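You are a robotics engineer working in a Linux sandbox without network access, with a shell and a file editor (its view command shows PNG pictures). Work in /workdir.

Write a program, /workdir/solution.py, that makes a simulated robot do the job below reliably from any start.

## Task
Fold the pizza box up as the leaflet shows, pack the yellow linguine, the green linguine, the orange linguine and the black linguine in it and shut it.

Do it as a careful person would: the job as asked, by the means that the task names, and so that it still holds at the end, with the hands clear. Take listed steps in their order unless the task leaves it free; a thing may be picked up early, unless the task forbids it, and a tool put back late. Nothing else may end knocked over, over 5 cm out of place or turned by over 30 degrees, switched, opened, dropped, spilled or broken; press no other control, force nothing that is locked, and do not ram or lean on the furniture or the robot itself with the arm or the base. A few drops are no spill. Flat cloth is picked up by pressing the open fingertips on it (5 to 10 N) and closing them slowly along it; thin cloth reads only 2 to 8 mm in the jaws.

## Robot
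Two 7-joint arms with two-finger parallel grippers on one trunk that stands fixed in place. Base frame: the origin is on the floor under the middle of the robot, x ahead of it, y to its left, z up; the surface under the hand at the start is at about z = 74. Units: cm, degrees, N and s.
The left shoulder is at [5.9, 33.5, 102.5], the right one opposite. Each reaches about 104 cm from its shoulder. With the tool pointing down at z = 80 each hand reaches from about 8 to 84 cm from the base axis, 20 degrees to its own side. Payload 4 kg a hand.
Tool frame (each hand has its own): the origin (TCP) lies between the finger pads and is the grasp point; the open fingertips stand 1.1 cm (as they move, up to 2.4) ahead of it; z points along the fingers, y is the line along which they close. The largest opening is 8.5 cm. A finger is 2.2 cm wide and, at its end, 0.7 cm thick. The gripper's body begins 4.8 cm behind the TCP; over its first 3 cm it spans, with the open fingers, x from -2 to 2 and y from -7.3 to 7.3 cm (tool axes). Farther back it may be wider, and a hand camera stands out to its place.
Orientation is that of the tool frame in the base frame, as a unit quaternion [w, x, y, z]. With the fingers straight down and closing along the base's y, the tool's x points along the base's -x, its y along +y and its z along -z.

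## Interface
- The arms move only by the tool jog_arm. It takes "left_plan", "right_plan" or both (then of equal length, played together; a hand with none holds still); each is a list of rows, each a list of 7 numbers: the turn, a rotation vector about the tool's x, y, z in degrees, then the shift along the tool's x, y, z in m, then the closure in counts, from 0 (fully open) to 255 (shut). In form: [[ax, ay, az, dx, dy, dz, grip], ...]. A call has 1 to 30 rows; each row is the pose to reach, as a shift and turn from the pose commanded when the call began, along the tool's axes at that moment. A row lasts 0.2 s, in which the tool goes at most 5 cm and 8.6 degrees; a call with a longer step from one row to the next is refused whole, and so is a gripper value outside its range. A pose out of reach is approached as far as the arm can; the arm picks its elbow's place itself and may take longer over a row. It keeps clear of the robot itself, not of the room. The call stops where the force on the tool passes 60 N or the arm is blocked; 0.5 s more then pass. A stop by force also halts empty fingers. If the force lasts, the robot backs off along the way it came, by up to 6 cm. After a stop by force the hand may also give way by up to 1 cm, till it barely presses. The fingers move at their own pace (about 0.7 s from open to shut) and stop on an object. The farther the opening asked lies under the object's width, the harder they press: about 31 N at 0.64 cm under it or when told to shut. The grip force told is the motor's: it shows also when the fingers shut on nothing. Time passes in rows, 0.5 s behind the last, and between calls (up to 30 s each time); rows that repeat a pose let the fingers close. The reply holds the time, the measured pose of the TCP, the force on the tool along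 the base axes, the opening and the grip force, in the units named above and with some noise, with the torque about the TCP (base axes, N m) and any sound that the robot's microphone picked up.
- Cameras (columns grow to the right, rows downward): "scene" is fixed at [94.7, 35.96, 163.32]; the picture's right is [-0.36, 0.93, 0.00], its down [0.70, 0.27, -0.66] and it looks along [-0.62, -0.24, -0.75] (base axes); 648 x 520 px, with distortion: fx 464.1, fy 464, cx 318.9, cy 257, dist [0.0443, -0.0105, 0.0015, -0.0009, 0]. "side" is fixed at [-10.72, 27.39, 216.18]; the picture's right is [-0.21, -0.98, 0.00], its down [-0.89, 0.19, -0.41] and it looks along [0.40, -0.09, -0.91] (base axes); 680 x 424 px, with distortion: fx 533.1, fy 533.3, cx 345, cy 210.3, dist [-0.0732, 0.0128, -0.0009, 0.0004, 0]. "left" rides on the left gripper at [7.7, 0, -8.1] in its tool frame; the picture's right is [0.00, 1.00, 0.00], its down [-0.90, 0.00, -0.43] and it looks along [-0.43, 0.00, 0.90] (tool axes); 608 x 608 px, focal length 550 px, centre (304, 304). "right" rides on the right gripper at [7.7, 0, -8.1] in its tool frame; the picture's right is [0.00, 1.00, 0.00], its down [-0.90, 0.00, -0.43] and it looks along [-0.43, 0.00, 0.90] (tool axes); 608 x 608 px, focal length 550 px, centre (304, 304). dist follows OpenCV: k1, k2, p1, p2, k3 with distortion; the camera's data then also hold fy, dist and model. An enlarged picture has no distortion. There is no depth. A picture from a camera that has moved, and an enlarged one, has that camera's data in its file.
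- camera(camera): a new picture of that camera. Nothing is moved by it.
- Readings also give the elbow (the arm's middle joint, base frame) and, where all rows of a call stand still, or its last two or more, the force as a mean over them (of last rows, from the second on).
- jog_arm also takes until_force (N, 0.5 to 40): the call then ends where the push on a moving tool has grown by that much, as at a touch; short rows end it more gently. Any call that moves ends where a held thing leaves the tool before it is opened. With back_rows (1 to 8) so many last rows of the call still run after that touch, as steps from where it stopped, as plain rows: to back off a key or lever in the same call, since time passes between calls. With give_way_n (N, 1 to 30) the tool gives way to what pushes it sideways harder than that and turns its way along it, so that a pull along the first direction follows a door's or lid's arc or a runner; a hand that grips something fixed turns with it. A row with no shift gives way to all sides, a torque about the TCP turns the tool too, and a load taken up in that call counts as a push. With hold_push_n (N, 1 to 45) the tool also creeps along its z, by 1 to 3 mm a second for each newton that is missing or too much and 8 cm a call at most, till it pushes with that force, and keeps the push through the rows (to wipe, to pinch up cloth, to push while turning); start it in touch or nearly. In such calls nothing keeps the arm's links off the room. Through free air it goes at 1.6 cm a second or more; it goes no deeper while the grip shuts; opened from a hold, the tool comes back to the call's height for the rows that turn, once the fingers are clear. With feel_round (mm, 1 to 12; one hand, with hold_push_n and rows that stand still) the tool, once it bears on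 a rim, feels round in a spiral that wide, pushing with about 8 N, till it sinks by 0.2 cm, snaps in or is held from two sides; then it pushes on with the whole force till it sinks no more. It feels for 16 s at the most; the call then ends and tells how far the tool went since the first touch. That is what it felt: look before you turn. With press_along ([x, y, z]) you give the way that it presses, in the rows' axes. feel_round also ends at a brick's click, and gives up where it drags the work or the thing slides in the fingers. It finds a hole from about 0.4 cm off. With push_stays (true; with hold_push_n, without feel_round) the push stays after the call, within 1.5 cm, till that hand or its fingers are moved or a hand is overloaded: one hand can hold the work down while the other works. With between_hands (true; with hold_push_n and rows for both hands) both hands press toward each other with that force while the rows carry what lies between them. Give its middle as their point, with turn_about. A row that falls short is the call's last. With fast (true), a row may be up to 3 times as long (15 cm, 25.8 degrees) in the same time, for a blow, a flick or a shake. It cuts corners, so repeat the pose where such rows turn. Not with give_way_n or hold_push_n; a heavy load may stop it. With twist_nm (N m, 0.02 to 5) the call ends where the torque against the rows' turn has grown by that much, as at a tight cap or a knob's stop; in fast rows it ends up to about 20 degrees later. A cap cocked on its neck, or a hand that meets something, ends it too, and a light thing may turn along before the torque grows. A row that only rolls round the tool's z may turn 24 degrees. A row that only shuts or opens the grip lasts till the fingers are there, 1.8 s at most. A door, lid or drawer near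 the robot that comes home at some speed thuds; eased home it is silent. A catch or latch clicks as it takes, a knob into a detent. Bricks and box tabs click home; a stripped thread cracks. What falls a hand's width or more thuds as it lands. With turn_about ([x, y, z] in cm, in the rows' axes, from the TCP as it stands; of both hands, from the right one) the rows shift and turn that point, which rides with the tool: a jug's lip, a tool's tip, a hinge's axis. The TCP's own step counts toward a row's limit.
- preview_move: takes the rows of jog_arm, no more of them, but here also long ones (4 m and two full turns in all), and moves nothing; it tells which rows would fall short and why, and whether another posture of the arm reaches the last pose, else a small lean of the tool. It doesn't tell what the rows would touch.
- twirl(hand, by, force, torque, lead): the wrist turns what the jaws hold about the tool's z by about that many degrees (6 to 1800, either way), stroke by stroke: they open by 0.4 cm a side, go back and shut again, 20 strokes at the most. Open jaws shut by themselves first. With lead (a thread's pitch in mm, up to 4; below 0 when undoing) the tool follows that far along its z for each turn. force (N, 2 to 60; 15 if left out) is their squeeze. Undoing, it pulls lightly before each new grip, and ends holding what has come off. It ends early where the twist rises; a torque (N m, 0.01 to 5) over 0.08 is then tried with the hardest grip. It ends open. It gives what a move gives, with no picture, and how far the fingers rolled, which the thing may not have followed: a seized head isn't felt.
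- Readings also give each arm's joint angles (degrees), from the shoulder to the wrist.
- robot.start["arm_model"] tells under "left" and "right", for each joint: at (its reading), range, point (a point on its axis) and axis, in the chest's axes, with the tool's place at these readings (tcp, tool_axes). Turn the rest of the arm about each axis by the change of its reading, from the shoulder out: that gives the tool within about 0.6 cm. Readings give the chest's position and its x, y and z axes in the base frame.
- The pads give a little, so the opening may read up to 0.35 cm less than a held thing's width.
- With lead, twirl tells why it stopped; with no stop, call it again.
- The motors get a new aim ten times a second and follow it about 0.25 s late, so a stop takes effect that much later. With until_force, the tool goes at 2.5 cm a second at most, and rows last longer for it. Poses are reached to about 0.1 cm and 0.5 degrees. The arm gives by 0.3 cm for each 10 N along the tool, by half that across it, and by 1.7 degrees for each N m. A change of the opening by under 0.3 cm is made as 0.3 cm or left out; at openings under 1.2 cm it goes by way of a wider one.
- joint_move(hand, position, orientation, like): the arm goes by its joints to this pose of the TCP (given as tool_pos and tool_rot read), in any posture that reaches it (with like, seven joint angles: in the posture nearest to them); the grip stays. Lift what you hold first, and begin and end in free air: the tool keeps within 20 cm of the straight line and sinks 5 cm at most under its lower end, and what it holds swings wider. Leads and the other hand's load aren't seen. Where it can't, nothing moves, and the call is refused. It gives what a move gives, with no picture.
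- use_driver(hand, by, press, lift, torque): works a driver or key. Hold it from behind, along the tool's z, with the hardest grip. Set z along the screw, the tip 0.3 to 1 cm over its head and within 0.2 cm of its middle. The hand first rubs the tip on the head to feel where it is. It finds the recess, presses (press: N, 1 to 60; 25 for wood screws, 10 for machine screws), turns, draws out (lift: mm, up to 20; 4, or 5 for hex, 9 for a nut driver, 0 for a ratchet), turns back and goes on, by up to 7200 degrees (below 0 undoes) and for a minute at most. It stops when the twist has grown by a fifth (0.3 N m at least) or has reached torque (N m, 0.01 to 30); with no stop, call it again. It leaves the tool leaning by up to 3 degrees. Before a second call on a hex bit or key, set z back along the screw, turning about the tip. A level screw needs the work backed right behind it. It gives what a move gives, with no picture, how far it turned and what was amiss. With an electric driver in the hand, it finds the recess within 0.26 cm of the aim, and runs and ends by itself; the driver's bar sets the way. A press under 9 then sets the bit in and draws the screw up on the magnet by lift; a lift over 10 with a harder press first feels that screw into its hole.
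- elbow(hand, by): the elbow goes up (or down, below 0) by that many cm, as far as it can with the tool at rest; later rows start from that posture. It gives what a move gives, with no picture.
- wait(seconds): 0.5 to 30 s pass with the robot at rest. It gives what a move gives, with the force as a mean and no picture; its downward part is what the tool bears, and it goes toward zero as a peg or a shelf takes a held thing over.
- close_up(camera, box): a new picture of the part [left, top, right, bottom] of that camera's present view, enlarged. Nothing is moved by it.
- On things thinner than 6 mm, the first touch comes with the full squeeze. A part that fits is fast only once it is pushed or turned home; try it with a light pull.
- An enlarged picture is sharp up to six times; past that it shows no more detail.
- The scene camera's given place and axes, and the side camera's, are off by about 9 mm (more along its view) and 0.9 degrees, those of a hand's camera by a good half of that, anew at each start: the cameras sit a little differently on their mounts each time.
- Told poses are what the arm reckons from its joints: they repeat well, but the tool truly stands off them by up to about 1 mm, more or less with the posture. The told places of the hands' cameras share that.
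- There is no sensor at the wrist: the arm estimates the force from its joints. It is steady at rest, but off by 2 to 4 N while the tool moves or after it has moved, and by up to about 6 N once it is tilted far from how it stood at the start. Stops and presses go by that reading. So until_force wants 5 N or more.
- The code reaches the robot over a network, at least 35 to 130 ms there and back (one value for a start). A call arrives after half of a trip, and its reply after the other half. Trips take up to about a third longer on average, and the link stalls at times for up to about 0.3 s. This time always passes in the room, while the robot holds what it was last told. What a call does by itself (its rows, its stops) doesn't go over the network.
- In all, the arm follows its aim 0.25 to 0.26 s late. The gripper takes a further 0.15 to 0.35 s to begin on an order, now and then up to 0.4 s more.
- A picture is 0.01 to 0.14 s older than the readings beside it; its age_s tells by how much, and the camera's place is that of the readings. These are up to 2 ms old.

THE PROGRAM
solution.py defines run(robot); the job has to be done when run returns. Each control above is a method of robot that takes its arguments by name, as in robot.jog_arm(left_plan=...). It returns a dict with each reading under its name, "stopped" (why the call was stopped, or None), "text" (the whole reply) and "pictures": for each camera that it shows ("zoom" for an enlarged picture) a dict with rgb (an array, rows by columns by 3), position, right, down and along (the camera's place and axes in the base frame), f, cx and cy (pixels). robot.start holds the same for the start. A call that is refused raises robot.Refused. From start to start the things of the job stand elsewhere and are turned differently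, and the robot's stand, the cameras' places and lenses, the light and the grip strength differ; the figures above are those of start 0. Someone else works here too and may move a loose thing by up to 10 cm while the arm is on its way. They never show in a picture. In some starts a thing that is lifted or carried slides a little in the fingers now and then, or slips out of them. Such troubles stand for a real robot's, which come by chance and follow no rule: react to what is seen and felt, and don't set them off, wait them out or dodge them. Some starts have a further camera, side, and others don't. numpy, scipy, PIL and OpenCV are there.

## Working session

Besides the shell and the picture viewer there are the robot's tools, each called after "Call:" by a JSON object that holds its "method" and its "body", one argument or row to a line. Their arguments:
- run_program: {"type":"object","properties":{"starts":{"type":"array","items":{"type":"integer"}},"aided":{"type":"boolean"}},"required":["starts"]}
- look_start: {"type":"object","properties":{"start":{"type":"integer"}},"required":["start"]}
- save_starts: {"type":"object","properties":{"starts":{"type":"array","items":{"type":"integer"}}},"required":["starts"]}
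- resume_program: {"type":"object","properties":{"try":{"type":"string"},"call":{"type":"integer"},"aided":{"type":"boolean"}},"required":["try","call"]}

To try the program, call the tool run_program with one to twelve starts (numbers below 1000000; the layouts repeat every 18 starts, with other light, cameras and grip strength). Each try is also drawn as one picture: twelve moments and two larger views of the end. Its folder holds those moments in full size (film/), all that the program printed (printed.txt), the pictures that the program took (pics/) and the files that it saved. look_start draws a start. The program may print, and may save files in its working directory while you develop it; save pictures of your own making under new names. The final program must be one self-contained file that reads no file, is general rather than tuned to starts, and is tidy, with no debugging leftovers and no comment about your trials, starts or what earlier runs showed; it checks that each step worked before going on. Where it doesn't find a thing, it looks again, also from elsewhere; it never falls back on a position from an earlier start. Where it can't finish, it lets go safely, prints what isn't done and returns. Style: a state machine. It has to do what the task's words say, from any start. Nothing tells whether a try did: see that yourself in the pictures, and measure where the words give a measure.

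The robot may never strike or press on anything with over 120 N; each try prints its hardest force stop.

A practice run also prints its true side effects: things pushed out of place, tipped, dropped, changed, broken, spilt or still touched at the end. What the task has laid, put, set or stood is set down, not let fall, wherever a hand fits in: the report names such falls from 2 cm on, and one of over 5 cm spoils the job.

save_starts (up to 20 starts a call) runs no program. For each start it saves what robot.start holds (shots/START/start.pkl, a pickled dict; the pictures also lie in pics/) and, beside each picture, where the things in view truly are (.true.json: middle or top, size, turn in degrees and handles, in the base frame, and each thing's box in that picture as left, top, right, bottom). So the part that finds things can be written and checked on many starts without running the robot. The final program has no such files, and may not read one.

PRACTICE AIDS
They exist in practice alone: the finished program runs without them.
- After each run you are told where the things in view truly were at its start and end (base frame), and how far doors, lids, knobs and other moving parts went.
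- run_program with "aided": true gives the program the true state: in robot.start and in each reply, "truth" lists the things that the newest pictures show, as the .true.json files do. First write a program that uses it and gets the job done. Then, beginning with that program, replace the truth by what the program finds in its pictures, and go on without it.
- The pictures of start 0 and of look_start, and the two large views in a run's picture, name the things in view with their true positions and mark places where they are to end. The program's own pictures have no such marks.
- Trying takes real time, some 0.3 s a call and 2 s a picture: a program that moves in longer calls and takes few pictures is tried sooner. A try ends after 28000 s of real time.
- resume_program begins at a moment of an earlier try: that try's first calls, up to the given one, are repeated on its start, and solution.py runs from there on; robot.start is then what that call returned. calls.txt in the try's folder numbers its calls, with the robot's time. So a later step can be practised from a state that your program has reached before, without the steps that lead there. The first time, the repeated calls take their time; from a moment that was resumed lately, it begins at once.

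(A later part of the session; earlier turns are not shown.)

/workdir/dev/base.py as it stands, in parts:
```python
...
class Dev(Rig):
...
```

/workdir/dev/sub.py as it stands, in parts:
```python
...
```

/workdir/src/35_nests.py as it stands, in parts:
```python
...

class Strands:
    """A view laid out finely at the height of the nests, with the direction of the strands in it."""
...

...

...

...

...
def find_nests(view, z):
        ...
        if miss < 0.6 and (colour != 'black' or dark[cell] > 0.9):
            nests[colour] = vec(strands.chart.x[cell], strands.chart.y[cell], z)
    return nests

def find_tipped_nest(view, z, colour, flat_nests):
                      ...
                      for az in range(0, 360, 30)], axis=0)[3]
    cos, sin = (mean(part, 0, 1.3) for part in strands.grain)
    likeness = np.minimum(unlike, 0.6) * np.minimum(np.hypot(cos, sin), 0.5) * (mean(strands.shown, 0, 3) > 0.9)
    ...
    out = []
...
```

```bash
cd /workdir && PYTHONPATH=dev python3 - <<'E'
from sub import *
sub(N, "likeness = np.minimum(unlike, 0.6) * np.minimum(np.hypot(cos, sin), 0.5) *", "likeness = np.tanh(unlike / 0.5) * np.hypot(cos, sin) *")
sub(N, "(likeness > 0.03)", "(likeness > 0.12)")
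sub(N, "cos, sin = (mean(part, 0, 1.3) for part in strands.grain)", "cos, sin = (mean(part, 0, 1.8) for part in strands.grain)")
sub(N, "(1, 1, 0.4 + 0.6 * (colour == 'black'))", "(1, 1, colour == 'black')")
sub(N, "            nests[colour] = vec(strands.chart.x[cell], strands.chart.y[cell], z)\n", "            nests[colour] = vec(strands.chart.x[cell], strands.chart.y[cell], z); LIKE[colour] = likeness[cell], rings[cell]\n")
sub(N, "class Strands:", "LIKE = {}\nclass Strands:")
E
cat > dev/t_edge.py <<'E'
import sys; sys.path.insert(0, '/workdir/dev'); from t_looks import *
np.set_printoptions(suppress=True, precision=2)
def fmt(o): return f"w{o['w']:.1f} l{o['l']:.1f} L{o['like']:.2f} un{o['un']:.2f} gr{o['gr']:.2f} az{o['az'] % 180:.0f} {o['hue']}"
POS, NEG, FL = [], [], []
def sets():
    for r in ('061_start36', '061_start38', '061_start43', '061_start46'):
        D = load(r); T = dict(zip(COLOURS, np.array(D[-1]['nests'])))
        if r[-2:] == '38': T.pop('orange')
        for k, d in enumerate(D):
            if d['tag'] == 'edge': yield r, k, d, T
    D = load('060_start49')
    for k in range(22, 34):
        if D[k]['hand'] == 'left': yield '060_start49', k, D[k], {'green': vec(35.0, -11.8, 76.5)}
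    for r in ('059_start50', '059_start52', '059_start51', '058_start44', '058_start45'):
        D = load(r)
        for k in [k for k, d in enumerate(D) if d['tag'] == 'pack'][:8] + [0]: yield r, k, D[k], {}
for r, k, d, T in sets():
    v = mk(d); flat = find_nests(v, 75)
    for c in flat: FL.append((r[-2:], k, c, c in T, round(v.position[2]), *np.round(LIKE[c], 2)))
    for c in COLOURS:
        O = find_tipped_nest(v, 74.5, c, [p for n, p in flat.items() if n not in T]); t = T.get(c, vec(0, 0, 0)); px = v.project(t[None])
        hit = [o for o in O if np.linalg.norm(o['p'] - t[:2]) < 2]
        if v.shows(px, 70)[0] and v.sample(v.free, px[None])[0, 0] > 0.5 and c in T: POS.append((r[-2:], k, c, round(v.position[2]), np.linalg.norm(v.position[:2] - t[:2]), hit and np.linalg.norm(hit[0]['p'] - t[:2]), hit and hit[0]))
        NEG += [(r[-2:], k, c, round(v.position[2]), o) for o in O if not any(np.linalg.norm(o['p'] - t[:2]) < 3.5 for t in T.values())]
pickle.dump((POS, NEG, FL), open('/tmp/edge.pkl', 'wb'))
E
time OMP_NUM_THREADS=1 python3 dev/t_edge.py; cat > dev/t_edge2.py <<'E'
import pickle, numpy as np
np.set_printoptions(suppress=True, precision=2)
def fmt(o): return f"w{o['w']:.1f} l{o['l']:.1f} L{o['like']:.2f} un{o['un']:.2f} gr{o['gr']:.2f} az{o['az'] % 180:.0f} {o['hue']}"
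POS, NEG, FL = pickle.load(open('/tmp/edge.pkl', 'rb'))
print('false flats', [(f[4], f[5], f[6]) for f in FL if f[3]])
for lo, hi in ((0, 95), (95, 106), (106, 115), (115, 130)):
    a = [f[5:] for f in FL if not f[3] and lo < f[4] <= hi]
    if a: print('true flats', lo, len(a), np.percentile(a, (0, 5, 25, 50), axis=0).T.round(2).tolist())
ok = lambda o: 2.4 < o['w'] < 5.8 and 4.2 < o['l'] < 6.6
for p in POS:
    if not p[6] or p[5] > 0.6 or not ok(p[6]) or p[6]['like'] < 0.25: print(p[:4], f'off{p[4]:.0f}', p[6] and f'{p[5]:.1f} ' + fmt(p[6]))
print(len(POS), len(NEG))
for n in NEG:
    if ok(n[4]): print('NEG', n[:4], np.round(n[4]['p']), fmt(n[4]))
E
python3 dev/t_edge2.py
```

```text
false flats [(121, np.float32(0.43), np.float32(0.31)), (103, np.float32(0.43), np.float32(0.32)), (122, np.float32(0.53), np.float32(0.37)), (122, np.float32(0.52), np.float32(0.37)), (103, np.float32(0.55), np.float32(0.41)), (103, np.float32(0.45), np.float32(0.31)), (102, np.float32(0.43), np.float32(0.25))]
true flats 0 9 [[0.7, 0.7, 0.77, 0.81], [0.56, 0.58, 0.65, 0.69]]
true flats 95 64 [[0.46, 0.59, 0.73, 0.78], [0.36, 0.45, 0.57, 0.63]]
true flats 106 12 [[0.57, 0.58, 0.59, 0.6], [0.49, 0.5, 0.51, 0.52]]
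true flats 115 33 [[0.51, 0.56, 0.63, 0.7], [0.42, 0.45, 0.52, 0.54]]
('36', 21, 'green', 121) off19 0.6 w4.4 l5.4 L0.37 un0.86 gr0.39 az82 [ 0.2  -0.98  1.99]
('38', 23, 'green', 122) off17 0.6 w4.9 l6.9 L0.46 un0.81 gr0.43 az44 [ 0.19 -0.61  1.6 ]
('38', 23, 'black', 122) off21 []
('43', 21, 'black', 122) off17 0.3 w3.3 l4.1 L0.30 un0.64 gr0.35 az46 [-0.04  0.19  1.89]
('43', 22, 'yellow', 122) off15 1.9 w3.8 l11.6 L0.24 un0.41 gr0.22 az74 [-0.21 -0.34  2.33]
('43', 26, 'yellow', 103) off4 0.7 w4.0 l4.3 L0.30 un0.40 gr0.37 az99 [-0.14 -0.69  2.5 ]
('43', 26, 'black', 103) off13 0.9 w2.9 l5.1 L0.39 un0.94 gr0.38 az50 [-0.09  0.16  1.6 ]
('43', 27, 'yellow', 103) off4 0.7 w4.0 l4.1 L0.29 un0.62 gr0.31 az97 [-0.19 -0.87  2.41]
('46', 22, 'green', 121) off18 0.6 w3.3 l4.6 L0.42 un0.66 gr0.47 az29 [ 0.31 -0.74  2.25]
81 1906
NEG ('36', 21, 'orange', 121) [38. 35.] w5.2 l6.5 L0.15 un0.51 gr0.07 az115 [-0.27 -0.88  2.01]
NEG ('36', 22, 'black', 121) [28.  9.] w3.0 l5.1 L0.20 un0.49 gr0.26 az32 [-0.1  -0.13  2.16]
NEG ('36', 23, 'black', 121) [  9. -31.] w4.1 l6.1 L0.15 un0.45 gr0.00 az22 [-0.03 -0.04  2.57]
NEG ('36', 24, 'yellow', 121) [ 62. -27.] w3.8 l6.2 L0.20 un0.63 gr0.07 az175 [-0.43 -0.68  2.01]
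NEG ('36', 24, 'green', 121) [ 62. -27.] w3.8 l6.2 L0.20 un0.63 gr0.07 az175 [-0.43 -0.68  2.01]
NEG ('36', 24, 'green', 121) [41. -1.] w3.4 l5.8 L0.14 un0.30 gr0.25 az34 [-0.1  -0.15  2.44]
NEG ('36', 24, 'orange', 121) [ 62. -27.] w3.8 l6.2 L0.20 un0.63 gr0.07 az175 [-0.43 -0.68  2.01]
NEG ('36', 24, 'black', 121) [ 57. -30.] w4.4 l6.5 L0.16 un0.40 gr0.11 az10 [-0.11 -0.18  1.82]
NEG ('36', 25, 'black', 121) [ 56. -31.] w3.7 l6.5 L0.13 un0.27 gr0.17 az9 [-0.09 -0.16  2.  ]
NEG ('36', 27, 'yellow', 102) [38. 23.] w4.5 l6.1 L0.14 un0.25 gr0.06 az59 [-0.13 -0.37  2.56]
NEG ('38', 21, 'yellow', 122) [48. 10.] w4.1 l5.8 L0.17 un0.32 gr0.05 az12 [-0.44 -0.53  2.33]
NEG ('38', 21, 'green', 122) [69. 29.] w3.5 l6.3 L0.28 un0.58 gr0.33 az99 [-0.42 -0.4   2.04]
NEG ('38', 21, 'green', 122) [48. 10.] w4.1 l5.8 L0.17 un0.32 gr0.05 az12 [-0.44 -0.53  2.33]
NEG ('38', 21, 'orange', 122) [69. 29.] w5.0 l6.6 L0.35 un0.76 gr0.33 az99 [-0.53 -0.3   1.8 ]
NEG ('38', 21, 'orange', 122) [48. 10.] w4.1 l5.8 L0.17 un0.32 gr0.05 az12 [-0.44 -0.53  2.33]
NEG ('38', 21, 'black', 122) [69. 29.] w2.7 l5.9 L0.35 un0.76 gr0.32 az96 [-0.53 -0.3   1.8 ]
NEG ('38', 21, 'black', 122) [27. 18.] w3.6 l5.7 L0.26 un0.46 gr0.30 az100 [0.04 0.14 1.85]
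NEG ('38', 21, 'black', 122) [27. 31.] w4.2 l6.0 L0.13 un0.29 gr0.24 az32 [0.01 0.02 2.66]
NEG ('38', 21, 'black', 122) [35. 13.] w4.8 l6.1 L0.12 un0.32 gr0.05 az147 [-0.07 -0.03  2.53]
NEG ('38', 22, 'yellow', 123) [68. -2.] w3.0 l5.4 L0.37 un0.73 gr0.27 az172 [-0.7  -0.4   2.09]
NEG ('38', 22, 'orange', 123) [67. -2.] w2.5 l4.8 L0.37 un0.71 gr0.34 az176 [-0.66 -0.36  2.1 ]
NEG ('38', 22, 'black', 123) [26.  5.] w2.6 l4.8 L0.26 un0.68 gr0.22 az102 [-0.01  0.15  1.72]
NEG ('38', 22, 'black', 123) [27.  5.] w2.8 l6.1 L0.22 un0.63 gr0.26 az99 [0.05 0.15 1.86]
NEG ('38', 22, 'black', 123) [35. 11.] w4.7 l6.3 L0.15 un0.36 gr0.06 az140 [-0.05 -0.    2.5 ]
NEG ('38', 23, 'black', 122) [ 17. -34.] w3.1 l6.0 L0.24 un0.36 gr0.25 az177 [-0.05  0.13  1.64]
NEG ('38', 23, 'black', 122) [12. -5.] w4.3 l6.0 L0.15 un0.40 gr0.23 az33 [0.02 0.02 2.64]
NEG ('38', 23, 'black', 122) [27.  9.] w4.0 l6.5 L0.12 un0.24 gr0.11 az44 [-0.11 -0.09  2.46]
NEG ('38', 24, 'black', 122) [79. -1.] w2.9 l6.6 L0.32 un1.05 gr0.27 az152 [0.   0.01 2.69]
NEG ('38', 24, 'black', 122) [56. 11.] w4.1 l6.4 L0.18 un0.38 gr0.10 az84 [-0.05 -0.01  2.52]
NEG ('38', 25, 'black', 122) [ 64. -21.] w2.6 l6.4 L0.18 un0.36 gr0.19 az146 [0.01 0.02 2.7 ]
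NEG ('38', 25, 'black', 122) [ 25. -21.] w4.1 l6.1 L0.18 un0.39 gr0.24 az32 [0.01 0.02 2.66]
NEG ('38', 25, 'black', 122) [ 22. -24.] w2.5 l6.2 L0.12 un0.27 gr0.14 az30 [-0.07 -0.03  2.33]
NEG ('38', 26, 'yellow', 103) [68. -4.] w3.1 l5.2 L0.33 un0.87 gr0.24 az176 [-0.73 -0.54  2.03]
NEG ('38', 26, 'yellow', 103) [77. -4.] w3.0 l4.5 L0.27 un0.75 gr0.24 az92 [-0.72 -0.43  2.04]
NEG ('38', 26, 'orange', 103) [68. -4.] w3.1 l5.2 L0.33 un0.87 gr0.24 az176 [-0.73 -0.54  2.03]
NEG ('38', 26, 'orange', 103) [77. -4.] w3.0 l4.5 L0.27 un0.75 gr0.24 az92 [-0.72 -0.43  2.04]
NEG ('38', 26, 'black', 103) [68. -4.] w3.0 l5.2 L0.33 un0.87 gr0.24 az176 [-0.73 -0.54  2.03]
NEG ('38', 26, 'black', 103) [77. -4.] w2.6 l4.7 L0.27 un0.75 gr0.24 az93 [-0.72 -0.43  2.04]
NEG ('38', 31, 'yellow', 103) [50.  8.] w2.7 l4.7 L0.40 un1.02 gr0.36 az19 [-1.07 -0.77  1.81]
NEG ('38', 31, 'orange', 103) [50.  8.] w2.7 l4.7 L0.40 un1.02 gr0.36 az19 [-1.07 -0.77  1.81]
NEG ('38', 31, 'black', 103) [36. 11.] w3.4 l5.9 L0.14 un0.34 gr0.16 az136 [-0.06 -0.02  2.53]
NEG ('43', 21, 'yellow', 122) [63.  9.] w3.8 l5.8 L0.39 un0.66 gr0.27 az148 [-0.61 -0.36  2.29]
NEG ('43', 21, 'green', 122) [61. 30.] w2.9 l4.3 L0.39 un0.46 gr0.57 az180 [-0.5  -0.56  1.95]
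NEG ('43', 21, 'orange', 122) [63.  8.] w3.7 l6.1 L0.44 un0.71 gr0.29 az157 [-0.5  -0.2   2.31]
NEG ('43', 21, 'black', 122) [63.  8.] w2.7 l6.3 L0.47 un0.55 gr0.37 az167 [-0.35 -0.01  2.26]
NEG ('43', 21, 'black', 122) [23. 17.] w3.3 l5.9 L0.12 un0.57 gr0.11 az120 [0.01 0.21 1.78]
NEG ('43', 22, 'yellow', 122) [63.  6.] w3.7 l5.1 L0.34 un0.61 gr0.23 az177 [-0.6  -0.36  2.15]
NEG ('43', 22, 'orange', 122) [63.  7.] w4.0 l5.4 L0.44 un0.66 gr0.34 az177 [-0.51 -0.22  2.17]
NEG ('43', 22, 'orange', 122) [62.  7.] w4.1 l5.9 L0.41 un0.73 gr0.38 az179 [-0.49 -0.19  2.12]
NEG ('43', 22, 'black', 122) [22.  3.] w3.5 l4.5 L0.23 un0.68 gr0.20 az76 [0.01 0.25 1.54]
NEG ('43', 24, 'yellow', 122) [63.  6.] w3.1 l4.8 L0.31 un0.53 gr0.24 az3 [-0.48 -0.33  2.22]
NEG ('43', 24, 'yellow', 122) [64.  5.] w4.0 l6.0 L0.27 un0.61 gr0.14 az8 [-0.58 -0.35  2.19]
NEG ('43', 24, 'yellow', 122) [ 69. -16.] w4.5 l6.4 L0.25 un0.87 gr0.12 az156 [-0.44 -0.49  1.82]
NEG ('43', 24, 'yellow', 122) [ 69. -20.] w4.3 l6.6 L0.23 un0.86 gr0.08 az8 [-0.46 -0.55  1.88]
NEG ('43', 24, 'green', 122) [ 69. -16.] w4.5 l6.4 L0.25 un0.87 gr0.12 az156 [-0.44 -0.49  1.82]
NEG ('43', 24, 'green', 122) [ 69. -20.] w4.3 l6.6 L0.23 un0.86 gr0.08 az8 [-0.46 -0.55  1.88]
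NEG ('43', 24, 'orange', 122) [63.  5.] w3.3 l4.7 L0.38 un0.63 gr0.27 az4 [-0.47 -0.21  2.28]
NEG ('43', 24, 'orange', 122) [ 69. -16.] w4.5 l6.4 L0.25 un0.87 gr0.12 az156 [-0.44 -0.49  1.82]
NEG ('43', 24, 'orange', 122) [ 69. -20.] w4.3 l6.6 L0.23 un0.86 gr0.08 az8 [-0.46 -0.55  1.88]
NEG ('43', 24, 'black', 122) [ 69. -20.] w4.2 l6.5 L0.23 un0.86 gr0.08 az7 [-0.46 -0.55  1.88]
NEG ('43', 24, 'black', 122) [ 79. -13.] w3.3 l6.6 L0.16 un0.49 gr0.18 az156 [-0.27 -0.23  2.12]
NEG ('43', 24, 'black', 122) [ 76. -26.] w3.7 l6.6 L0.13 un0.33 gr0.14 az159 [-0.21 -0.17  2.22]
NEG ('43', 25, 'black', 122) [ 23. -23.] w4.0 l6.4 L0.19 un0.51 gr0.19 az49 [-0.07  0.15  1.7 ]
NEG ('43', 27, 'black', 103) [23. 14.] w3.4 l5.2 L0.23 un0.68 gr0.17 az123 [0.02 0.23 1.71]
NEG ('43', 27, 'black', 103) [23.  3.] w3.7 l5.3 L0.16 un0.60 gr0.11 az6 [-0.18 -0.09  2.05]
NEG ('43', 27, 'black', 103) [32. 27.] w4.6 l6.4 L0.13 un0.22 gr0.18 az147 [-0.27 -0.28  2.34]
NEG ('43', 32, 'yellow', 103) [63.  7.] w4.2 l5.6 L0.41 un0.68 gr0.23 az164 [-0.58 -0.35  2.17]
NEG ('43', 32, 'yellow', 103) [63.  8.] w3.1 l6.3 L0.35 un0.64 gr0.22 az166 [-0.54 -0.34  2.14]
NEG ('43', 32, 'orange', 103) [63.  7.] w3.1 l5.8 L0.46 un0.67 gr0.32 az173 [-0.48 -0.2   2.23]
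NEG ('43', 32, 'orange', 103) [63.  7.] w3.2 l5.9 L0.43 un0.70 gr0.32 az173 [-0.44 -0.23  2.09]
NEG ('46', 21, 'yellow', 121) [67.  8.] w2.9 l5.6 L0.41 un0.71 gr0.38 az168 [-0.49 -0.34  2.13]
NEG ('46', 21, 'yellow', 121) [67.  8.] w3.3 l5.5 L0.28 un0.75 gr0.33 az166 [-0.54 -0.34  2.01]
NEG ('46', 21, 'yellow', 121) [65. 30.] w3.5 l5.6 L0.28 un0.58 gr0.41 az3 [-0.48 -0.65  1.87]
NEG ('46', 21, 'yellow', 121) [68. 11.] w3.7 l4.8 L0.23 un0.81 gr0.07 az143 [-0.67 -0.55  2.11]
NEG ('46', 21, 'yellow', 121) [67. 29.] w3.1 l4.6 L0.20 un0.41 gr0.11 az58 [-0.28 -0.55  2.34]
NEG ('46', 21, 'green', 121) [65. 30.] w3.5 l5.6 L0.28 un0.58 gr0.41 az3 [-0.48 -0.65  1.87]
NEG ('46', 21, 'green', 121) [67. 29.] w3.1 l4.6 L0.20 un0.41 gr0.11 az58 [-0.28 -0.55  2.34]
NEG ('46', 21, 'orange', 121) [67.  8.] w3.3 l5.7 L0.42 un0.66 gr0.37 az168 [-0.47 -0.28  2.21]
NEG ('46', 21, 'orange', 121) [67.  8.] w4.2 l5.7 L0.35 un0.71 gr0.36 az175 [-0.44 -0.23  1.95]
NEG ('46', 21, 'orange', 121) [65. 30.] w3.5 l5.6 L0.28 un0.58 gr0.41 az3 [-0.48 -0.65  1.87]
NEG ('46', 21, 'orange', 121) [68. 11.] w3.7 l4.8 L0.23 un0.81 gr0.07 az143 [-0.67 -0.55  2.11]
NEG ('46', 21, 'orange', 121) [67. 29.] w3.1 l4.6 L0.20 un0.41 gr0.11 az58 [-0.28 -0.55  2.34]
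NEG ('46', 21, 'black', 121) [68.  8.] w2.5 l5.6 L0.42 un0.66 gr0.34 az163 [-0.47 -0.28  2.21]
NEG ('46', 21, 'black', 121) [27. 18.] w2.8 l5.3 L0.25 un0.50 gr0.27 az111 [-0.    0.03  1.71]
NEG ('46', 22, 'yellow', 121) [67.  6.] w3.4 l5.4 L0.44 un0.77 gr0.42 az179 [-0.51 -0.34  2.05]
NEG ('46', 22, 'orange', 121) [67.  6.] w3.1 l5.8 L0.46 un0.68 gr0.49 az0 [-0.44 -0.24  2.07]
NEG ('46', 22, 'black', 121) [26. -6.] w3.9 l5.6 L0.15 un0.50 gr0.17 az36 [-0.02  0.01  1.8 ]
NEG ('46', 24, 'yellow', 121) [68.  5.] w3.0 l4.7 L0.33 un0.67 gr0.29 az7 [-0.52 -0.34  2.29]
NEG ('46', 24, 'yellow', 121) [ 67. -13.] w3.9 l6.5 L0.29 un0.74 gr0.17 az7 [-0.34 -0.54  1.99]
NEG ('46', 24, 'yellow', 121) [69. 10.] w3.3 l6.4 L0.12 un0.50 gr0.09 az130 [-0.89 -0.92  2.07]
NEG ('46', 24, 'green', 121) [ 67. -13.] w3.9 l6.5 L0.29 un0.74 gr0.17 az7 [-0.34 -0.54  1.99]
NEG ('46', 24, 'orange', 121) [ 67. -13.] w3.9 l6.5 L0.29 un0.74 gr0.17 az7 [-0.34 -0.54  1.99]
NEG ('46', 24, 'orange', 121) [ 70. -33.] w2.9 l5.1 L0.23 un0.63 gr0.18 az62 [-0.32 -0.45  2.  ]
NEG ('46', 24, 'orange', 121) [69. 10.] w3.3 l6.4 L0.12 un0.50 gr0.09 az130 [-0.89 -0.92  2.07]
NEG ('46', 24, 'black', 121) [ 67. -13.] w3.8 l6.4 L0.29 un0.74 gr0.17 az7 [-0.34 -0.54  1.99]
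NEG ('46', 24, 'black', 121) [ 67. -16.] w3.7 l6.5 L0.24 un0.74 gr0.10 az22 [-0.34 -0.58  2.07]
NEG ('46', 24, 'black', 121) [ 76. -32.] w3.4 l6.0 L0.15 un0.36 gr0.15 az28 [-0.16 -0.27  2.21]
NEG ('46', 27, 'black', 102) [27.  6.] w3.2 l5.9 L0.28 un0.65 gr0.29 az70 [-0.01  0.04  1.64]
NEG ('46', 27, 'black', 102) [27. -5.] w2.8 l6.1 L0.21 un0.42 gr0.20 az174 [-0.14 -0.18  1.66]
NEG ('46', 27, 'black', 102) [23. -4.] w5.0 l6.2 L0.15 un0.41 gr0.06 az9 [-0.08 -0.09  2.18]
NEG ('46', 31, 'black', 102) [ 28. -22.] w3.1 l6.5 L0.21 un0.37 gr0.07 az173 [-0.11 -0.14  1.8 ]
NEG ('46', 31, 'black', 102) [ 25. -15.] w3.1 l5.4 L0.19 un0.63 gr0.18 az39 [-0.01  0.01  1.71]
NEG ('49', 22, 'black', 109) [ 46. -24.] w2.6 l5.6 L0.34 un0.42 gr0.34 az17 [-0.49 -0.75  1.93]
NEG ('49', 22, 'black', 109) [ 34. -31.] w3.9 l5.8 L0.17 un0.23 gr0.36 az89 [-0.25 -0.37  2.45]
NEG ('49', 23, 'yellow', 109) [ 41. -27.] w4.9 l6.3 L0.27 un0.52 gr0.31 az33 [-0.37 -0.65  2.3 ]
NEG ('49', 23, 'green', 109) [ 41. -27.] w4.9 l6.3 L0.27 un0.52 gr0.31 az33 [-0.37 -0.65  2.3 ]
NEG ('49', 23, 'orange', 109) [ 41. -27.] w4.9 l6.3 L0.27 un0.52 gr0.31 az33 [-0.37 -0.65  2.3 ]
NEG ('49', 23, 'black', 109) [ 33. -31.] w3.6 l5.0 L0.21 un0.28 gr0.38 az90 [-0.25 -0.37  2.46]
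NEG ('49', 24, 'yellow', 103) [40. 11.] w3.4 l6.4 L0.15 un0.35 gr0.30 az148 [-0.21 -0.35  2.51]
NEG ('49', 25, 'black', 102) [34. 10.] w4.6 l6.0 L0.19 un0.40 gr0.13 az60 [-0.25 -0.39  2.46]
NEG ('49', 26, 'yellow', 122) [58.  3.] w2.6 l5.6 L0.29 un0.53 gr0.19 az163 [-0.45 -0.41  2.4 ]
NEG ('49', 26, 'yellow', 122) [62.  4.] w2.7 l5.5 L0.19 un0.55 gr0.08 az154 [-1.11 -0.96  1.97]
NEG ('49', 26, 'yellow', 122) [57. 24.] w3.6 l6.4 L0.17 un0.23 gr0.22 az11 [-0.43 -0.68  2.25]
NEG ('49', 26, 'green', 122) [57. 24.] w3.6 l6.4 L0.17 un0.23 gr0.22 az11 [-0.43 -0.68  2.25]
NEG ('49', 26, 'orange', 122) [58.  3.] w2.6 l5.6 L0.29 un0.53 gr0.19 az163 [-0.45 -0.41  2.4 ]
NEG ('49', 26, 'orange', 122) [62.  4.] w2.7 l5.5 L0.19 un0.55 gr0.08 az154 [-1.11 -0.96  1.97]
NEG ('49', 26, 'orange', 122) [57. 24.] w3.6 l6.4 L0.17 un0.23 gr0.22 az11 [-0.43 -0.68  2.25]
NEG ('49', 27, 'yellow', 122) [58. 22.] w3.7 l4.6 L0.36 un0.53 gr0.48 az88 [-0.56 -0.88  2.04]
NEG ('49', 27, 'yellow', 122) [ 61. -22.] w3.8 l5.0 L0.25 un0.59 gr0.23 az2 [-0.39 -0.55  2.08]
NEG ('49', 27, 'yellow', 122) [67.  8.] w2.7 l4.5 L0.21 un0.51 gr0.13 az20 [-0.76 -0.96  2.29]
NEG ('49', 27, 'green', 122) [58. 22.] w3.6 l4.3 L0.33 un0.51 gr0.47 az87 [-0.54 -0.87  2.07]
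NEG ('49', 27, 'green', 122) [ 61. -22.] w3.8 l5.0 L0.25 un0.59 gr0.23 az2 [-0.39 -0.55  2.08]
NEG ('49', 27, 'orange', 122) [58. 22.] w3.7 l4.6 L0.36 un0.53 gr0.48 az88 [-0.56 -0.88  2.04]
NEG ('49', 27, 'orange', 122) [ 61. -22.] w3.8 l5.0 L0.25 un0.59 gr0.23 az2 [-0.39 -0.55  2.08]
NEG ('49', 27, 'orange', 122) [67.  8.] w2.7 l4.5 L0.21 un0.51 gr0.13 az20 [-0.76 -0.96  2.29]
NEG ('49', 27, 'black', 122) [ 61. -22.] w3.6 l4.9 L0.25 un0.59 gr0.22 az2 [-0.39 -0.55  2.08]
NEG ('49', 28, 'black', 122) [ 9. 32.] w4.6 l6.1 L0.15 un0.50 gr0.01 az141 [-0.07 -0.05  2.64]
NEG ('49', 28, 'black', 122) [ 9. 34.] w4.6 l6.2 L0.13 un0.47 gr0.00 az171 [-0.05 -0.04  2.66]
NEG ('49', 29, 'yellow', 122) [39. 21.] w2.7 l5.0 L0.30 un0.46 gr0.40 az4 [-0.64 -0.79  2.28]
NEG ('49', 29, 'yellow', 122) [80. 30.] w4.5 l5.4 L0.15 un0.88 gr0.18 az177 [-0.84 -0.48  1.85]
NEG ('49', 29, 'orange', 122) [81. 31.] w5.7 l6.4 L0.36 un0.80 gr0.30 az173 [-0.98 -0.11  1.85]
NEG ('49', 29, 'orange', 122) [80. 31.] w4.5 l6.3 L0.35 un0.70 gr0.26 az179 [-1.06 -0.15  1.76]
NEG ('49', 29, 'orange', 122) [39. 21.] w2.7 l5.0 L0.30 un0.46 gr0.40 az4 [-0.64 -0.79  2.28]
NEG ('49', 29, 'black', 122) [64.  5.] w4.4 l5.7 L0.22 un0.57 gr0.32 az27 [-0.75 -0.35  2.17]
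NEG ('49', 29, 'black', 122) [61. 41.] w4.1 l6.4 L0.20 un0.42 gr0.06 az178 [-0.73 -0.18  2.28]
NEG ('49', 30, 'yellow', 121) [58. 63.] w4.6 l4.7 L0.24 un0.55 gr0.23 az180 [-0.16 -0.85  2.52]
NEG ('49', 30, 'green', 121) [58. 63.] w4.6 l4.7 L0.24 un0.55 gr0.23 az180 [-0.16 -0.85  2.52]
NEG ('49', 30, 'black', 121) [67. 54.] w4.5 l5.3 L0.24 un0.54 gr0.22 az86 [-0.59 -0.59  1.74]
NEG ('49', 30, 'black', 121) [58. 63.] w4.5 l4.6 L0.24 un0.55 gr0.23 az180 [-0.16 -0.85  2.52]
NEG ('49', 31, 'yellow', 122) [ 40. -27.] w3.9 l6.4 L0.26 un0.54 gr0.24 az39 [-0.37 -0.66  2.29]
NEG ('49', 31, 'green', 122) [ 40. -27.] w3.9 l6.4 L0.26 un0.54 gr0.24 az39 [-0.37 -0.66  2.29]
NEG ('49', 31, 'orange', 122) [ 40. -27.] w3.9 l6.4 L0.26 un0.54 gr0.24 az39 [-0.37 -0.66  2.29]
NEG ('49', 31, 'black', 122) [ 40. -27.] w3.2 l6.1 L0.26 un0.54 gr0.24 az43 [-0.37 -0.66  2.29]
NEG ('49', 32, 'yellow', 122) [ 68. -32.] w2.9 l6.0 L0.15 un0.27 gr0.29 az5 [-0.24 -0.34  2.41]
< truncated lines 160-190 >
...) [41. 11.] w4.8 l5.1 L0.15 un0.44 gr0.05 az89 [-0.2  -0.4   2.49]
NEG ('50', 76, 'black', 122) [41. 10.] w5.0 l5.1 L0.15 un0.40 gr0.06 az117 [-0.22 -0.32  2.5 ]
NEG ('50', 77, 'yellow', 102) [58.  8.] w3.4 l5.8 L0.42 un0.65 gr0.27 az166 [-0.46 -0.33  2.29]
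NEG ('50', 77, 'yellow', 102) [58.  8.] w4.3 l6.3 L0.39 un0.71 gr0.28 az171 [-0.41 -0.32  2.12]
NEG ('50', 77, 'yellow', 102) [42. 10.] w4.4 l5.1 L0.21 un0.44 gr0.07 az78 [-0.18 -0.38  2.47]
NEG ('50', 77, 'green', 102) [42. 10.] w4.4 l5.1 L0.21 un0.44 gr0.07 az78 [-0.18 -0.38  2.47]
NEG ('50', 77, 'orange', 102) [58.  8.] w3.5 l5.6 L0.43 un0.59 gr0.33 az173 [-0.41 -0.27  2.28]
NEG ('50', 77, 'orange', 102) [58.  8.] w3.8 l6.2 L0.39 un0.68 gr0.30 az171 [-0.4  -0.31  2.13]
NEG ('50', 77, 'black', 102) [58.  8.] w2.5 l5.4 L0.43 un0.55 gr0.35 az173 [-0.37 -0.24  2.28]
NEG ('50', 77, 'black', 102) [42. 10.] w4.3 l5.1 L0.21 un0.44 gr0.08 az86 [-0.18 -0.38  2.47]
NEG ('50', 77, 'black', 102) [41. 10.] w4.9 l5.9 L0.18 un0.43 gr0.07 az145 [-0.23 -0.37  2.49]
NEG ('50', 78, 'yellow', 103) [34. 14.] w4.6 l5.4 L0.20 un0.44 gr0.14 az102 [-0.24 -0.36  2.46]
NEG ('50', 78, 'yellow', 103) [34. 15.] w5.3 l6.2 L0.20 un0.39 gr0.21 az88 [-0.19 -0.35  2.47]
NEG ('50', 78, 'yellow', 103) [41. 10.] w5.3 l5.5 L0.19 un0.41 gr0.03 az148 [-0.22 -0.34  2.54]
NEG ('50', 78, 'yellow', 103) [42. 10.] w4.7 l5.7 L0.17 un0.41 gr0.10 az72 [-0.19 -0.37  2.54]
NEG ('50', 78, 'green', 103) [41. 10.] w5.1 l5.3 L0.20 un0.41 gr0.04 az141 [-0.21 -0.33  2.53]
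NEG ('50', 78, 'green', 103) [42. 10.] w3.9 l5.5 L0.17 un0.40 gr0.11 az88 [-0.17 -0.33  2.55]
NEG ('50', 78, 'green', 103) [46. 17.] w4.9 l5.1 L0.13 un0.36 gr0.06 az103 [-0.14 -0.31  2.59]
NEG ('50', 78, 'black', 103) [41. 10.] w5.1 l5.3 L0.20 un0.41 gr0.04 az141 [-0.21 -0.33  2.53]
NEG ('50', 78, 'black', 103) [42. 10.] w3.8 l5.5 L0.17 un0.40 gr0.11 az95 [-0.17 -0.33  2.55]
NEG ('50', 78, 'black', 103) [46. 17.] w4.7 l5.0 L0.13 un0.36 gr0.04 az101 [-0.14 -0.31  2.59]
NEG ('50', 79, 'yellow', 91) [44. 18.] w3.4 l4.4 L0.30 un0.57 gr0.30 az109 [-0.04 -0.81  2.01]
NEG ('50', 79, 'green', 91) [44. 18.] w3.4 l4.4 L0.30 un0.57 gr0.30 az109 [-0.04 -0.81  2.01]
NEG ('50', 79, 'green', 91) [47. 16.] w3.0 l5.4 L0.16 un0.39 gr0.17 az43 [-0.16 -0.34  2.55]
NEG ('50', 79, 'black', 91) [47. 16.] w2.9 l5.2 L0.16 un0.39 gr0.17 az43 [-0.16 -0.34  2.55]
NEG ('50', 80, 'yellow', 109) [ 45. -14.] w5.6 l6.0 L0.28 un0.42 gr0.34 az83 [-0.21 -0.34  2.39]
NEG ('50', 80, 'green', 109) [ 45. -14.] w5.6 l6.0 L0.28 un0.42 gr0.34 az83 [-0.21 -0.34  2.39]
NEG ('50', 80, 'black', 109) [ 47. -28.] w3.4 l6.5 L0.33 un0.45 gr0.23 az113 [-0.32 -0.49  1.99]
NEG ('50', 80, 'black', 109) [ 44. -14.] w4.4 l5.5 L0.28 un0.42 gr0.34 az85 [-0.21 -0.34  2.39]
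NEG ('50', 80, 'black', 109) [ 35. -29.] w4.1 l6.0 L0.23 un0.26 gr0.41 az83 [-0.23 -0.38  2.29]
NEG ('50', 81, 'black', 110) [ 46. -28.] w3.0 l6.2 L0.34 un0.46 gr0.32 az109 [-0.32 -0.48  2.03]
NEG ('50', 81, 'black', 110) [ 35. -30.] w3.7 l5.3 L0.25 un0.29 gr0.49 az86 [-0.23 -0.38  2.26]
NEG ('50', 81, 'black', 110) [ 41. -25.] w2.6 l6.5 L0.21 un0.38 gr0.32 az6 [-0.26 -0.52  2.34]
NEG ('50', 82, 'yellow', 102) [58.  9.] w3.3 l5.8 L0.38 un0.70 gr0.24 az145 [-0.48 -0.34  2.05]
NEG ('50', 82, 'orange', 102) [58.  9.] w4.4 l5.9 L0.42 un0.73 gr0.22 az159 [-0.42 -0.27  2.04]
NEG ('50', 82, 'black', 102) [46. 18.] w4.9 l5.8 L0.13 un0.26 gr0.11 az124 [-0.15 -0.38  2.5 ]
NEG ('50', 0, 'yellow', 122) [ 63. -19.] w5.2 l6.5 L0.22 un0.82 gr0.11 az180 [-0.37 -0.6   1.75]
NEG ('50', 0, 'orange', 122) [ 63. -19.] w5.2 l6.5 L0.22 un0.82 gr0.11 az180 [-0.37 -0.6   1.75]
NEG ('50', 0, 'orange', 122) [ 68. -39.] w4.2 l6.4 L0.15 un0.57 gr0.03 az19 [-0.29 -0.52  2.15]
NEG ('50', 0, 'black', 122) [ 30. -15.] w2.7 l4.4 L0.18 un0.39 gr0.28 az18 [0.02 0.04 2.12]
NEG ('52', 76, 'yellow', 122) [68.  9.] w2.9 l5.8 L0.38 un0.64 gr0.25 az158 [-0.51 -0.41  2.25]
NEG ('52', 76, 'yellow', 122) [67.  8.] w3.2 l5.6 L0.32 un0.61 gr0.29 az165 [-0.41 -0.33  2.12]
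NEG ('52', 76, 'yellow', 122) [52. 15.] w4.8 l6.0 L0.16 un0.39 gr0.02 az119 [-0.24 -0.38  2.49]
NEG ('52', 76, 'green', 122) [67. 31.] w3.7 l6.3 L0.26 un0.54 gr0.33 az146 [-0.09 -0.12  2.49]
NEG ('52', 76, 'orange', 122) [68.  9.] w2.9 l5.8 L0.38 un0.64 gr0.25 az158 [-0.51 -0.41  2.25]
NEG ('52', 76, 'orange', 122) [67.  8.] w3.2 l5.6 L0.32 un0.61 gr0.29 az165 [-0.41 -0.33  2.12]
NEG ('52', 76, 'black', 122) [27. 18.] w2.9 l5.5 L0.40 un0.63 gr0.42 az104 [-0.13 -0.16  1.86]
NEG ('52', 76, 'black', 122) [68.  9.] w2.6 l5.7 L0.38 un0.64 gr0.24 az156 [-0.51 -0.41  2.25]
NEG ('52', 77, 'yellow', 104) [47.  8.] w5.2 l6.4 L0.14 un0.45 gr0.14 az92 [-0.25 -0.47  2.56]
NEG ('52', 77, 'yellow', 104) [58.  9.] w5.0 l6.0 L0.13 un0.41 gr0.18 az81 [-0.28 -0.43  2.52]
NEG ('52', 78, 'yellow', 104) [55. 13.] w3.6 l4.8 L0.37 un0.95 gr0.19 az170 [-0.91 -1.05  1.91]
NEG ('52', 78, 'green', 104) [53. 14.] w5.2 l6.2 L0.40 un0.81 gr0.21 az161 [-0.54 -0.75  2.19]
NEG ('52', 78, 'orange', 104) [55. 13.] w3.6 l4.8 L0.37 un0.95 gr0.19 az170 [-0.91 -1.05  1.91]
NEG ('52', 78, 'black', 104) [53. 14.] w4.7 l6.1 L0.39 un0.75 gr0.20 az158 [-0.52 -0.71  2.21]
NEG ('52', 79, 'yellow', 93) [56. 12.] w3.4 l4.8 L0.42 un1.02 gr0.24 az39 [-1.02 -1.14  1.86]
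NEG ('52', 79, 'yellow', 93) [47.  8.] w4.8 l6.3 L0.14 un0.44 gr0.15 az94 [-0.23 -0.47  2.57]
NEG ('52', 79, 'green', 93) [47.  8.] w4.8 l6.3 L0.14 un0.44 gr0.15 az94 [-0.23 -0.47  2.57]
NEG ('52', 79, 'orange', 93) [56. 12.] w3.4 l4.8 L0.42 un1.02 gr0.24 az39 [-1.02 -1.14  1.86]
NEG ('52', 79, 'black', 93) [47.  8.] w4.5 l6.4 L0.14 un0.44 gr0.14 az91 [-0.23 -0.47  2.57]
NEG ('52', 80, 'black', 111) [ 53. -31.] w4.3 l6.2 L0.29 un0.43 gr0.28 az98 [-0.36 -0.59  2.08]
NEG ('52', 80, 'black', 111) [ 54. -41.] w3.5 l6.5 L0.16 un0.29 gr0.25 az1 [-0.35 -0.57  2.14]
NEG ('52', 81, 'black', 111) [ 41. -32.] w3.5 l6.4 L0.24 un0.38 gr0.32 az78 [-0.34 -0.59  2.15]
NEG ('52', 81, 'black', 111) [ 55. -40.] w5.1 l6.3 L0.14 un0.23 gr0.23 az9 [-0.32 -0.5   2.21]
NEG ('52', 82, 'yellow', 104) [59.  3.] w4.6 l6.1 L0.15 un0.37 gr0.19 az150 [-0.2  -0.34  2.45]
NEG ('52', 82, 'black', 104) [58.  8.] w4.8 l6.6 L0.15 un0.50 gr0.14 az93 [-0.27 -0.47  2.45]
NEG ('52', 83, 'black', 104) [53.  3.] w5.3 l5.9 L0.20 un0.47 gr0.08 az37 [-0.25 -0.43  2.43]
NEG ('52', 83, 'black', 104) [54.  8.] w5.3 l6.6 L0.17 un0.39 gr0.09 az123 [-0.26 -0.43  2.37]
NEG ('52', 0, 'yellow', 122) [53.  0.] w3.6 l5.7 L0.21 un0.33 gr0.17 az95 [-0.18 -0.36  2.48]
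NEG ('51', 74, 'yellow', 123) [68. 13.] w3.0 l5.8 L0.40 un0.68 gr0.27 az167 [-0.52 -0.35  2.24]
NEG ('51', 74, 'orange', 123) [68. 13.] w3.0 l5.8 L0.40 un0.68 gr0.27 az167 [-0.52 -0.35  2.24]
NEG ('51', 74, 'black', 123) [68. 13.] w2.7 l5.7 L0.40 un0.68 gr0.27 az167 [-0.52 -0.35  2.24]
NEG ('51', 74, 'black', 123) [27. 18.] w3.2 l5.4 L0.28 un0.49 gr0.34 az102 [0.04 0.08 1.8 ]
NEG ('51', 74, 'black', 123) [27.  7.] w2.9 l4.5 L0.16 un0.52 gr0.08 az25 [0.03 0.04 1.75]
NEG ('51', 74, 'black', 123) [53. 23.] w4.0 l4.7 L0.12 un0.27 gr0.03 az22 [-0.33 -0.47  2.34]
NEG ('51', 75, 'yellow', 104) [53. 26.] w3.4 l5.6 L0.13 un0.19 gr0.10 az31 [-0.24 -0.45  2.36]
NEG ('51', 75, 'green', 104) [53. 26.] w3.4 l5.6 L0.13 un0.19 gr0.10 az31 [-0.24 -0.45  2.36]
NEG ('51', 76, 'yellow', 104) [53. 23.] w3.0 l4.3 L0.19 un0.47 gr0.03 az3 [-0.48 -0.69  2.17]
NEG ('51', 76, 'green', 104) [53. 23.] w3.0 l4.3 L0.19 un0.47 gr0.03 az3 [-0.48 -0.69  2.17]
NEG ('51', 76, 'orange', 104) [53. 23.] w3.0 l4.3 L0.19 un0.47 gr0.03 az3 [-0.48 -0.69  2.17]
NEG ('51', 76, 'black', 104) [57. 27.] w2.8 l6.3 L0.14 un0.36 gr0.19 az79 [0.01 0.02 2.54]
NEG ('51', 77, 'yellow', 94) [53. 22.] w4.5 l5.2 L0.19 un0.44 gr0.07 az46 [-0.42 -0.61  2.18]
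NEG ('51', 77, 'green', 94) [53. 22.] w4.5 l5.2 L0.19 un0.44 gr0.07 az46 [-0.42 -0.61  2.18]
NEG ('51', 77, 'orange', 94) [53. 22.] w4.5 l5.2 L0.19 un0.44 gr0.07 az46 [-0.42 -0.61  2.18]
NEG ('51', 77, 'black', 94) [54. 23.] w2.6 l4.4 L0.19 un0.44 gr0.04 az18 [-0.42 -0.61  2.18]
NEG ('51', 77, 'black', 94) [53. 23.] w4.0 l4.9 L0.17 un0.37 gr0.06 az49 [-0.37 -0.53  2.31]
NEG ('51', 78, 'green', 111) [ 57. -28.] w3.5 l6.2 L0.29 un0.37 gr0.23 az6 [-0.08 -0.13  2.08]
NEG ('51', 78, 'black', 111) [ 52. -29.] w3.2 l6.5 L0.32 un0.46 gr0.37 az173 [-0.31 -0.63  1.9 ]
NEG ('51', 78, 'black', 111) [ 52. -32.] w4.4 l6.2 L0.30 un0.39 gr0.26 az103 [-0.27 -0.43  2.01]
NEG ('51', 80, 'yellow', 103) [54. 22.] w3.8 l5.4 L0.16 un0.31 gr0.07 az179 [-0.35 -0.51  2.31]
NEG ('51', 80, 'green', 103) [54. 22.] w3.8 l5.4 L0.16 un0.31 gr0.07 az179 [-0.35 -0.51  2.31]
NEG ('51', 80, 'orange', 103) [54. 22.] w3.8 l5.4 L0.16 un0.31 gr0.07 az179 [-0.35 -0.51  2.31]
NEG ('51', 0, 'orange', 122) [ 66. -18.] w5.3 l6.5 L0.18 un0.39 gr0.12 az160 [-0.38 -0.63  1.67]
NEG ('51', 0, 'black', 122) [ 67. -21.] w5.2 l6.6 L0.18 un0.62 gr0.05 az44 [-0.3  -0.51  2.08]
NEG ('51', 0, 'black', 122) [ 67. -18.] w4.6 l5.8 L0.17 un0.61 gr0.04 az126 [-0.3  -0.5   2.07]
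NEG ('51', 0, 'black', 122) [ 27. -22.] w2.9 l6.5 L0.14 un0.47 gr0.15 az85 [0.01 0.03 1.74]
NEG ('44', 72, 'yellow', 121) [67. 13.] w3.2 l5.1 L0.47 un0.66 gr0.39 az173 [-0.44 -0.41  2.2 ]
NEG ('44', 72, 'yellow', 121) [67. 13.] w4.0 l5.9 L0.42 un0.75 gr0.38 az174 [-0.46 -0.33  2.01]
NEG ('44', 72, 'green', 121) [67. 13.] w3.1 l5.1 L0.46 un0.67 gr0.42 az174 [-0.43 -0.41  2.2 ]
NEG ('44', 72, 'orange', 121) [67. 13.] w3.2 l5.1 L0.47 un0.66 gr0.39 az173 [-0.44 -0.41  2.2 ]
NEG ('44', 72, 'orange', 121) [67. 13.] w4.7 l6.5 L0.45 un0.72 gr0.42 az0 [-0.4  -0.27  2.  ]
NEG ('44', 72, 'orange', 121) [43. 25.] w5.1 l5.5 L0.19 un0.50 gr0.06 az106 [-0.28 -0.54  2.22]
NEG ('44', 72, 'black', 121) [27. 18.] w3.1 l5.6 L0.28 un0.47 gr0.36 az106 [-0.04 -0.08  1.74]
NEG ('44', 72, 'black', 121) [48. 34.] w2.6 l6.3 L0.13 un0.26 gr0.24 az143 [-0.32 -0.59  2.24]
NEG ('44', 73, 'yellow', 102) [44. 26.] w4.7 l6.3 L0.12 un0.33 gr0.08 az84 [-0.38 -0.72  2.33]
NEG ('44', 73, 'green', 102) [44. 26.] w4.7 l6.3 L0.12 un0.33 gr0.08 az84 [-0.38 -0.72  2.33]
NEG ('44', 73, 'orange', 102) [43. 26.] w4.4 l6.0 L0.12 un0.37 gr0.07 az89 [-0.27 -0.56  2.28]
NEG ('44', 73, 'orange', 102) [44. 26.] w4.7 l6.3 L0.12 un0.33 gr0.08 az84 [-0.38 -0.72  2.33]
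NEG ('44', 73, 'black', 102) [44. 26.] w3.3 l6.3 L0.12 un0.33 gr0.07 az87 [-0.38 -0.72  2.33]
NEG ('44', 74, 'yellow', 102) [49. 20.] w3.0 l5.3 L0.14 un0.37 gr0.07 az100 [-0.15 -0.36  2.51]
NEG ('44', 74, 'green', 102) [49. 20.] w3.0 l5.3 L0.14 un0.37 gr0.07 az100 [-0.15 -0.36  2.51]
NEG ('44', 74, 'orange', 102) [42. 25.] w4.2 l4.8 L0.29 un0.50 gr0.07 az108 [-0.27 -0.54  2.17]
NEG ('44', 74, 'black', 102) [28. 20.] w2.7 l4.8 L0.18 un0.69 gr0.14 az125 [-0.02 -0.05  1.92]
NEG ('44', 74, 'black', 102) [49. 20.] w2.9 l5.2 L0.14 un0.37 gr0.08 az102 [-0.15 -0.36  2.51]
NEG ('44', 74, 'black', 102) [47. 32.] w2.8 l5.2 L0.13 un0.21 gr0.25 az175 [-0.29 -0.59  2.33]
NEG ('44', 75, 'black', 90) [52. 23.] w3.1 l4.8 L0.39 un0.73 gr0.23 az40 [ 0.05 -0.84  1.71]
NEG ('44', 76, 'black', 109) [51. -8.] w5.4 l5.7 L0.31 un0.51 gr0.36 az81 [-0.24 -0.44  2.29]
NEG ('44', 76, 'black', 109) [ 41. -23.] w4.2 l5.9 L0.19 un0.26 gr0.27 az86 [-0.23 -0.43  2.32]
NEG ('44', 77, 'black', 109) [ 51. -23.] w3.6 l4.2 L0.34 un0.50 gr0.25 az104 [-0.29 -0.51  2.07]
NEG ('44', 77, 'black', 109) [ 41. -23.] w3.8 l5.9 L0.20 un0.27 gr0.31 az84 [-0.22 -0.42  2.29]
NEG ('44', 77, 'black', 109) [ 28. -15.] w3.6 l5.4 L0.19 un0.63 gr0.17 az48 [-0.02 -0.06  1.64]
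NEG ('44', 78, 'yellow', 102) [67. 13.] w3.7 l5.5 L0.46 un0.58 gr0.37 az167 [-0.43 -0.33  2.2 ]
NEG ('44', 78, 'yellow', 102) [67. 14.] w4.8 l6.4 L0.45 un0.78 gr0.32 az167 [-0.45 -0.34  1.96]
NEG ('44', 78, 'green', 102) [67. 14.] w4.8 l5.7 L0.30 un0.61 gr0.33 az173 [-0.33 -0.28  1.98]
NEG ('44', 78, 'orange', 102) [67. 13.] w3.9 l5.5 L0.48 un0.59 gr0.39 az169 [-0.4  -0.29  2.2 ]
NEG ('44', 78, 'orange', 102) [67. 14.] w5.1 l6.5 L0.47 un0.72 gr0.36 az174 [-0.4  -0.28  1.95]
NEG ('44', 78, 'black', 102) [67. 13.] w3.0 l5.5 L0.48 un0.56 gr0.44 az170 [-0.37 -0.25  2.19]
NEG ('44', 79, 'yellow', 102) [43. 25.] w2.7 l6.4 L0.17 un0.32 gr0.17 az13 [-0.18 -0.35  2.44]
NEG ('44', 79, 'black', 102) [49. 21.] w4.0 l5.9 L0.19 un0.42 gr0.12 az53 [-0.15 -0.42  2.45]
NEG ('45', 72, 'yellow', 122) [68.  4.] w2.9 l5.8 L0.36 un0.80 gr0.16 az159 [-0.7  -0.44  1.99]
NEG ('45', 72, 'yellow', 122) [40.  7.] w3.9 l5.2 L0.18 un0.40 gr0.06 az144 [-0.19 -0.37  2.25]
NEG ('45', 72, 'orange', 122) [68.  4.] w2.9 l5.8 L0.36 un0.80 gr0.16 az159 [-0.7  -0.44  1.99]
NEG ('45', 72, 'black', 122) [68.  4.] w2.8 l5.9 L0.36 un0.80 gr0.17 az160 [-0.7  -0.44  1.99]
NEG ('45', 72, 'black', 122) [27. 17.] w3.3 l4.7 L0.30 un0.52 gr0.35 az101 [-0.08 -0.04  1.69]
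NEG ('45', 73, 'yellow', 103) [44. 13.] w4.5 l5.2 L0.15 un0.34 gr0.08 az113 [-0.44 -0.65  2.22]
NEG ('45', 73, 'green', 103) [44. 13.] w4.5 l5.2 L0.15 un0.34 gr0.08 az113 [-0.44 -0.65  2.22]
NEG ('45', 73, 'orange', 103) [44. 13.] w4.5 l5.2 L0.15 un0.34 gr0.08 az113 [-0.44 -0.65  2.22]
NEG ('45', 73, 'black', 103) [49.  8.] w4.3 l5.5 L0.20 un0.42 gr0.04 az127 [-0.2  -0.33  2.28]
NEG ('45', 74, 'black', 103) [26. 10.] w2.5 l6.2 L0.35 un0.62 gr0.39 az80 [-0.08 -0.03  1.64]
NEG ('45', 74, 'black', 103) [45. 13.] w3.0 l5.3 L0.14 un0.32 gr0.11 az153 [-0.36 -0.63  2.13]
NEG ('45', 74, 'black', 103) [27. -2.] w3.2 l5.6 L0.12 un0.35 gr0.14 az1 [-0.18 -0.28  1.89]
NEG ('45', 75, 'orange', 93) [40.  7.] w3.0 l6.1 L0.19 un0.31 gr0.15 az127 [-0.28 -0.53  2.19]
NEG ('45', 76, 'yellow', 110) [ 52. -23.] w3.8 l5.4 L0.34 un0.34 gr0.11 az175 [-0.25 -0.34  1.88]
NEG ('45', 76, 'black', 110) [ 41. -34.] w4.8 l5.6 L0.35 un0.39 gr0.52 az92 [-0.35 -0.51  1.82]
NEG ('45', 77, 'black', 110) [ 41. -34.] w4.5 l4.8 L0.36 un0.36 gr0.58 az89 [-0.33 -0.48  1.97]
NEG ('45', 77, 'black', 110) [ 52. -32.] w5.1 l6.5 L0.34 un0.31 gr0.41 az98 [-0.37 -0.52  1.88]
NEG ('45', 77, 'black', 110) [ 27. -22.] w3.2 l5.0 L0.15 un0.42 gr0.22 az68 [-0.04 -0.02  1.91]
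NEG ('45', 79, 'yellow', 103) [45. 12.] w4.3 l6.0 L0.21 un0.42 gr0.07 az125 [-0.47 -0.69  2.07]
NEG ('45', 79, 'yellow', 103) [49.  8.] w4.3 l6.6 L0.19 un0.35 gr0.07 az107 [-0.21 -0.34  2.28]
NEG ('45', 79, 'yellow', 103) [48.  8.] w5.5 l6.2 L0.15 un0.41 gr0.05 az49 [-0.2  -0.35  2.36]
NEG ('45', 79, 'green', 103) [45. 12.] w4.3 l6.0 L0.21 un0.42 gr0.07 az125 [-0.47 -0.69  2.07]
NEG ('45', 79, 'green', 103) [49.  8.] w4.3 l6.6 L0.19 un0.35 gr0.07 az107 [-0.21 -0.34  2.28]
NEG ('45', 79, 'orange', 103) [45. 12.] w4.3 l6.0 L0.21 un0.42 gr0.07 az125 [-0.47 -0.69  2.07]
NEG ('45', 79, 'black', 103) [48.  7.] w4.3 l5.7 L0.19 un0.35 gr0.04 az118 [-0.21 -0.34  2.28]
NEG ('45', 79, 'black', 103) [28.  3.] w3.1 l6.4 L0.15 un0.76 gr0.06 az174 [-0.05 -0.    1.29]
NEG ('45', 0, 'yellow', 122) [44.  0.] w3.3 l6.6 L0.20 un0.23 gr0.32 az68 [-0.3  -0.51  2.28]
NEG ('45', 0, 'orange', 122) [44.  0.] w3.3 l6.6 L0.20 un0.23 gr0.32 az68 [-0.3  -0.51  2.28]
NEG ('45', 0, 'black', 122) [ 27. -22.] w3.6 l6.0 L0.21 un0.50 gr0.24 az94 [-0.12 -0.1   1.67]
real	2m22.653s
user	2m18.920s
sys	0m2.312s
```

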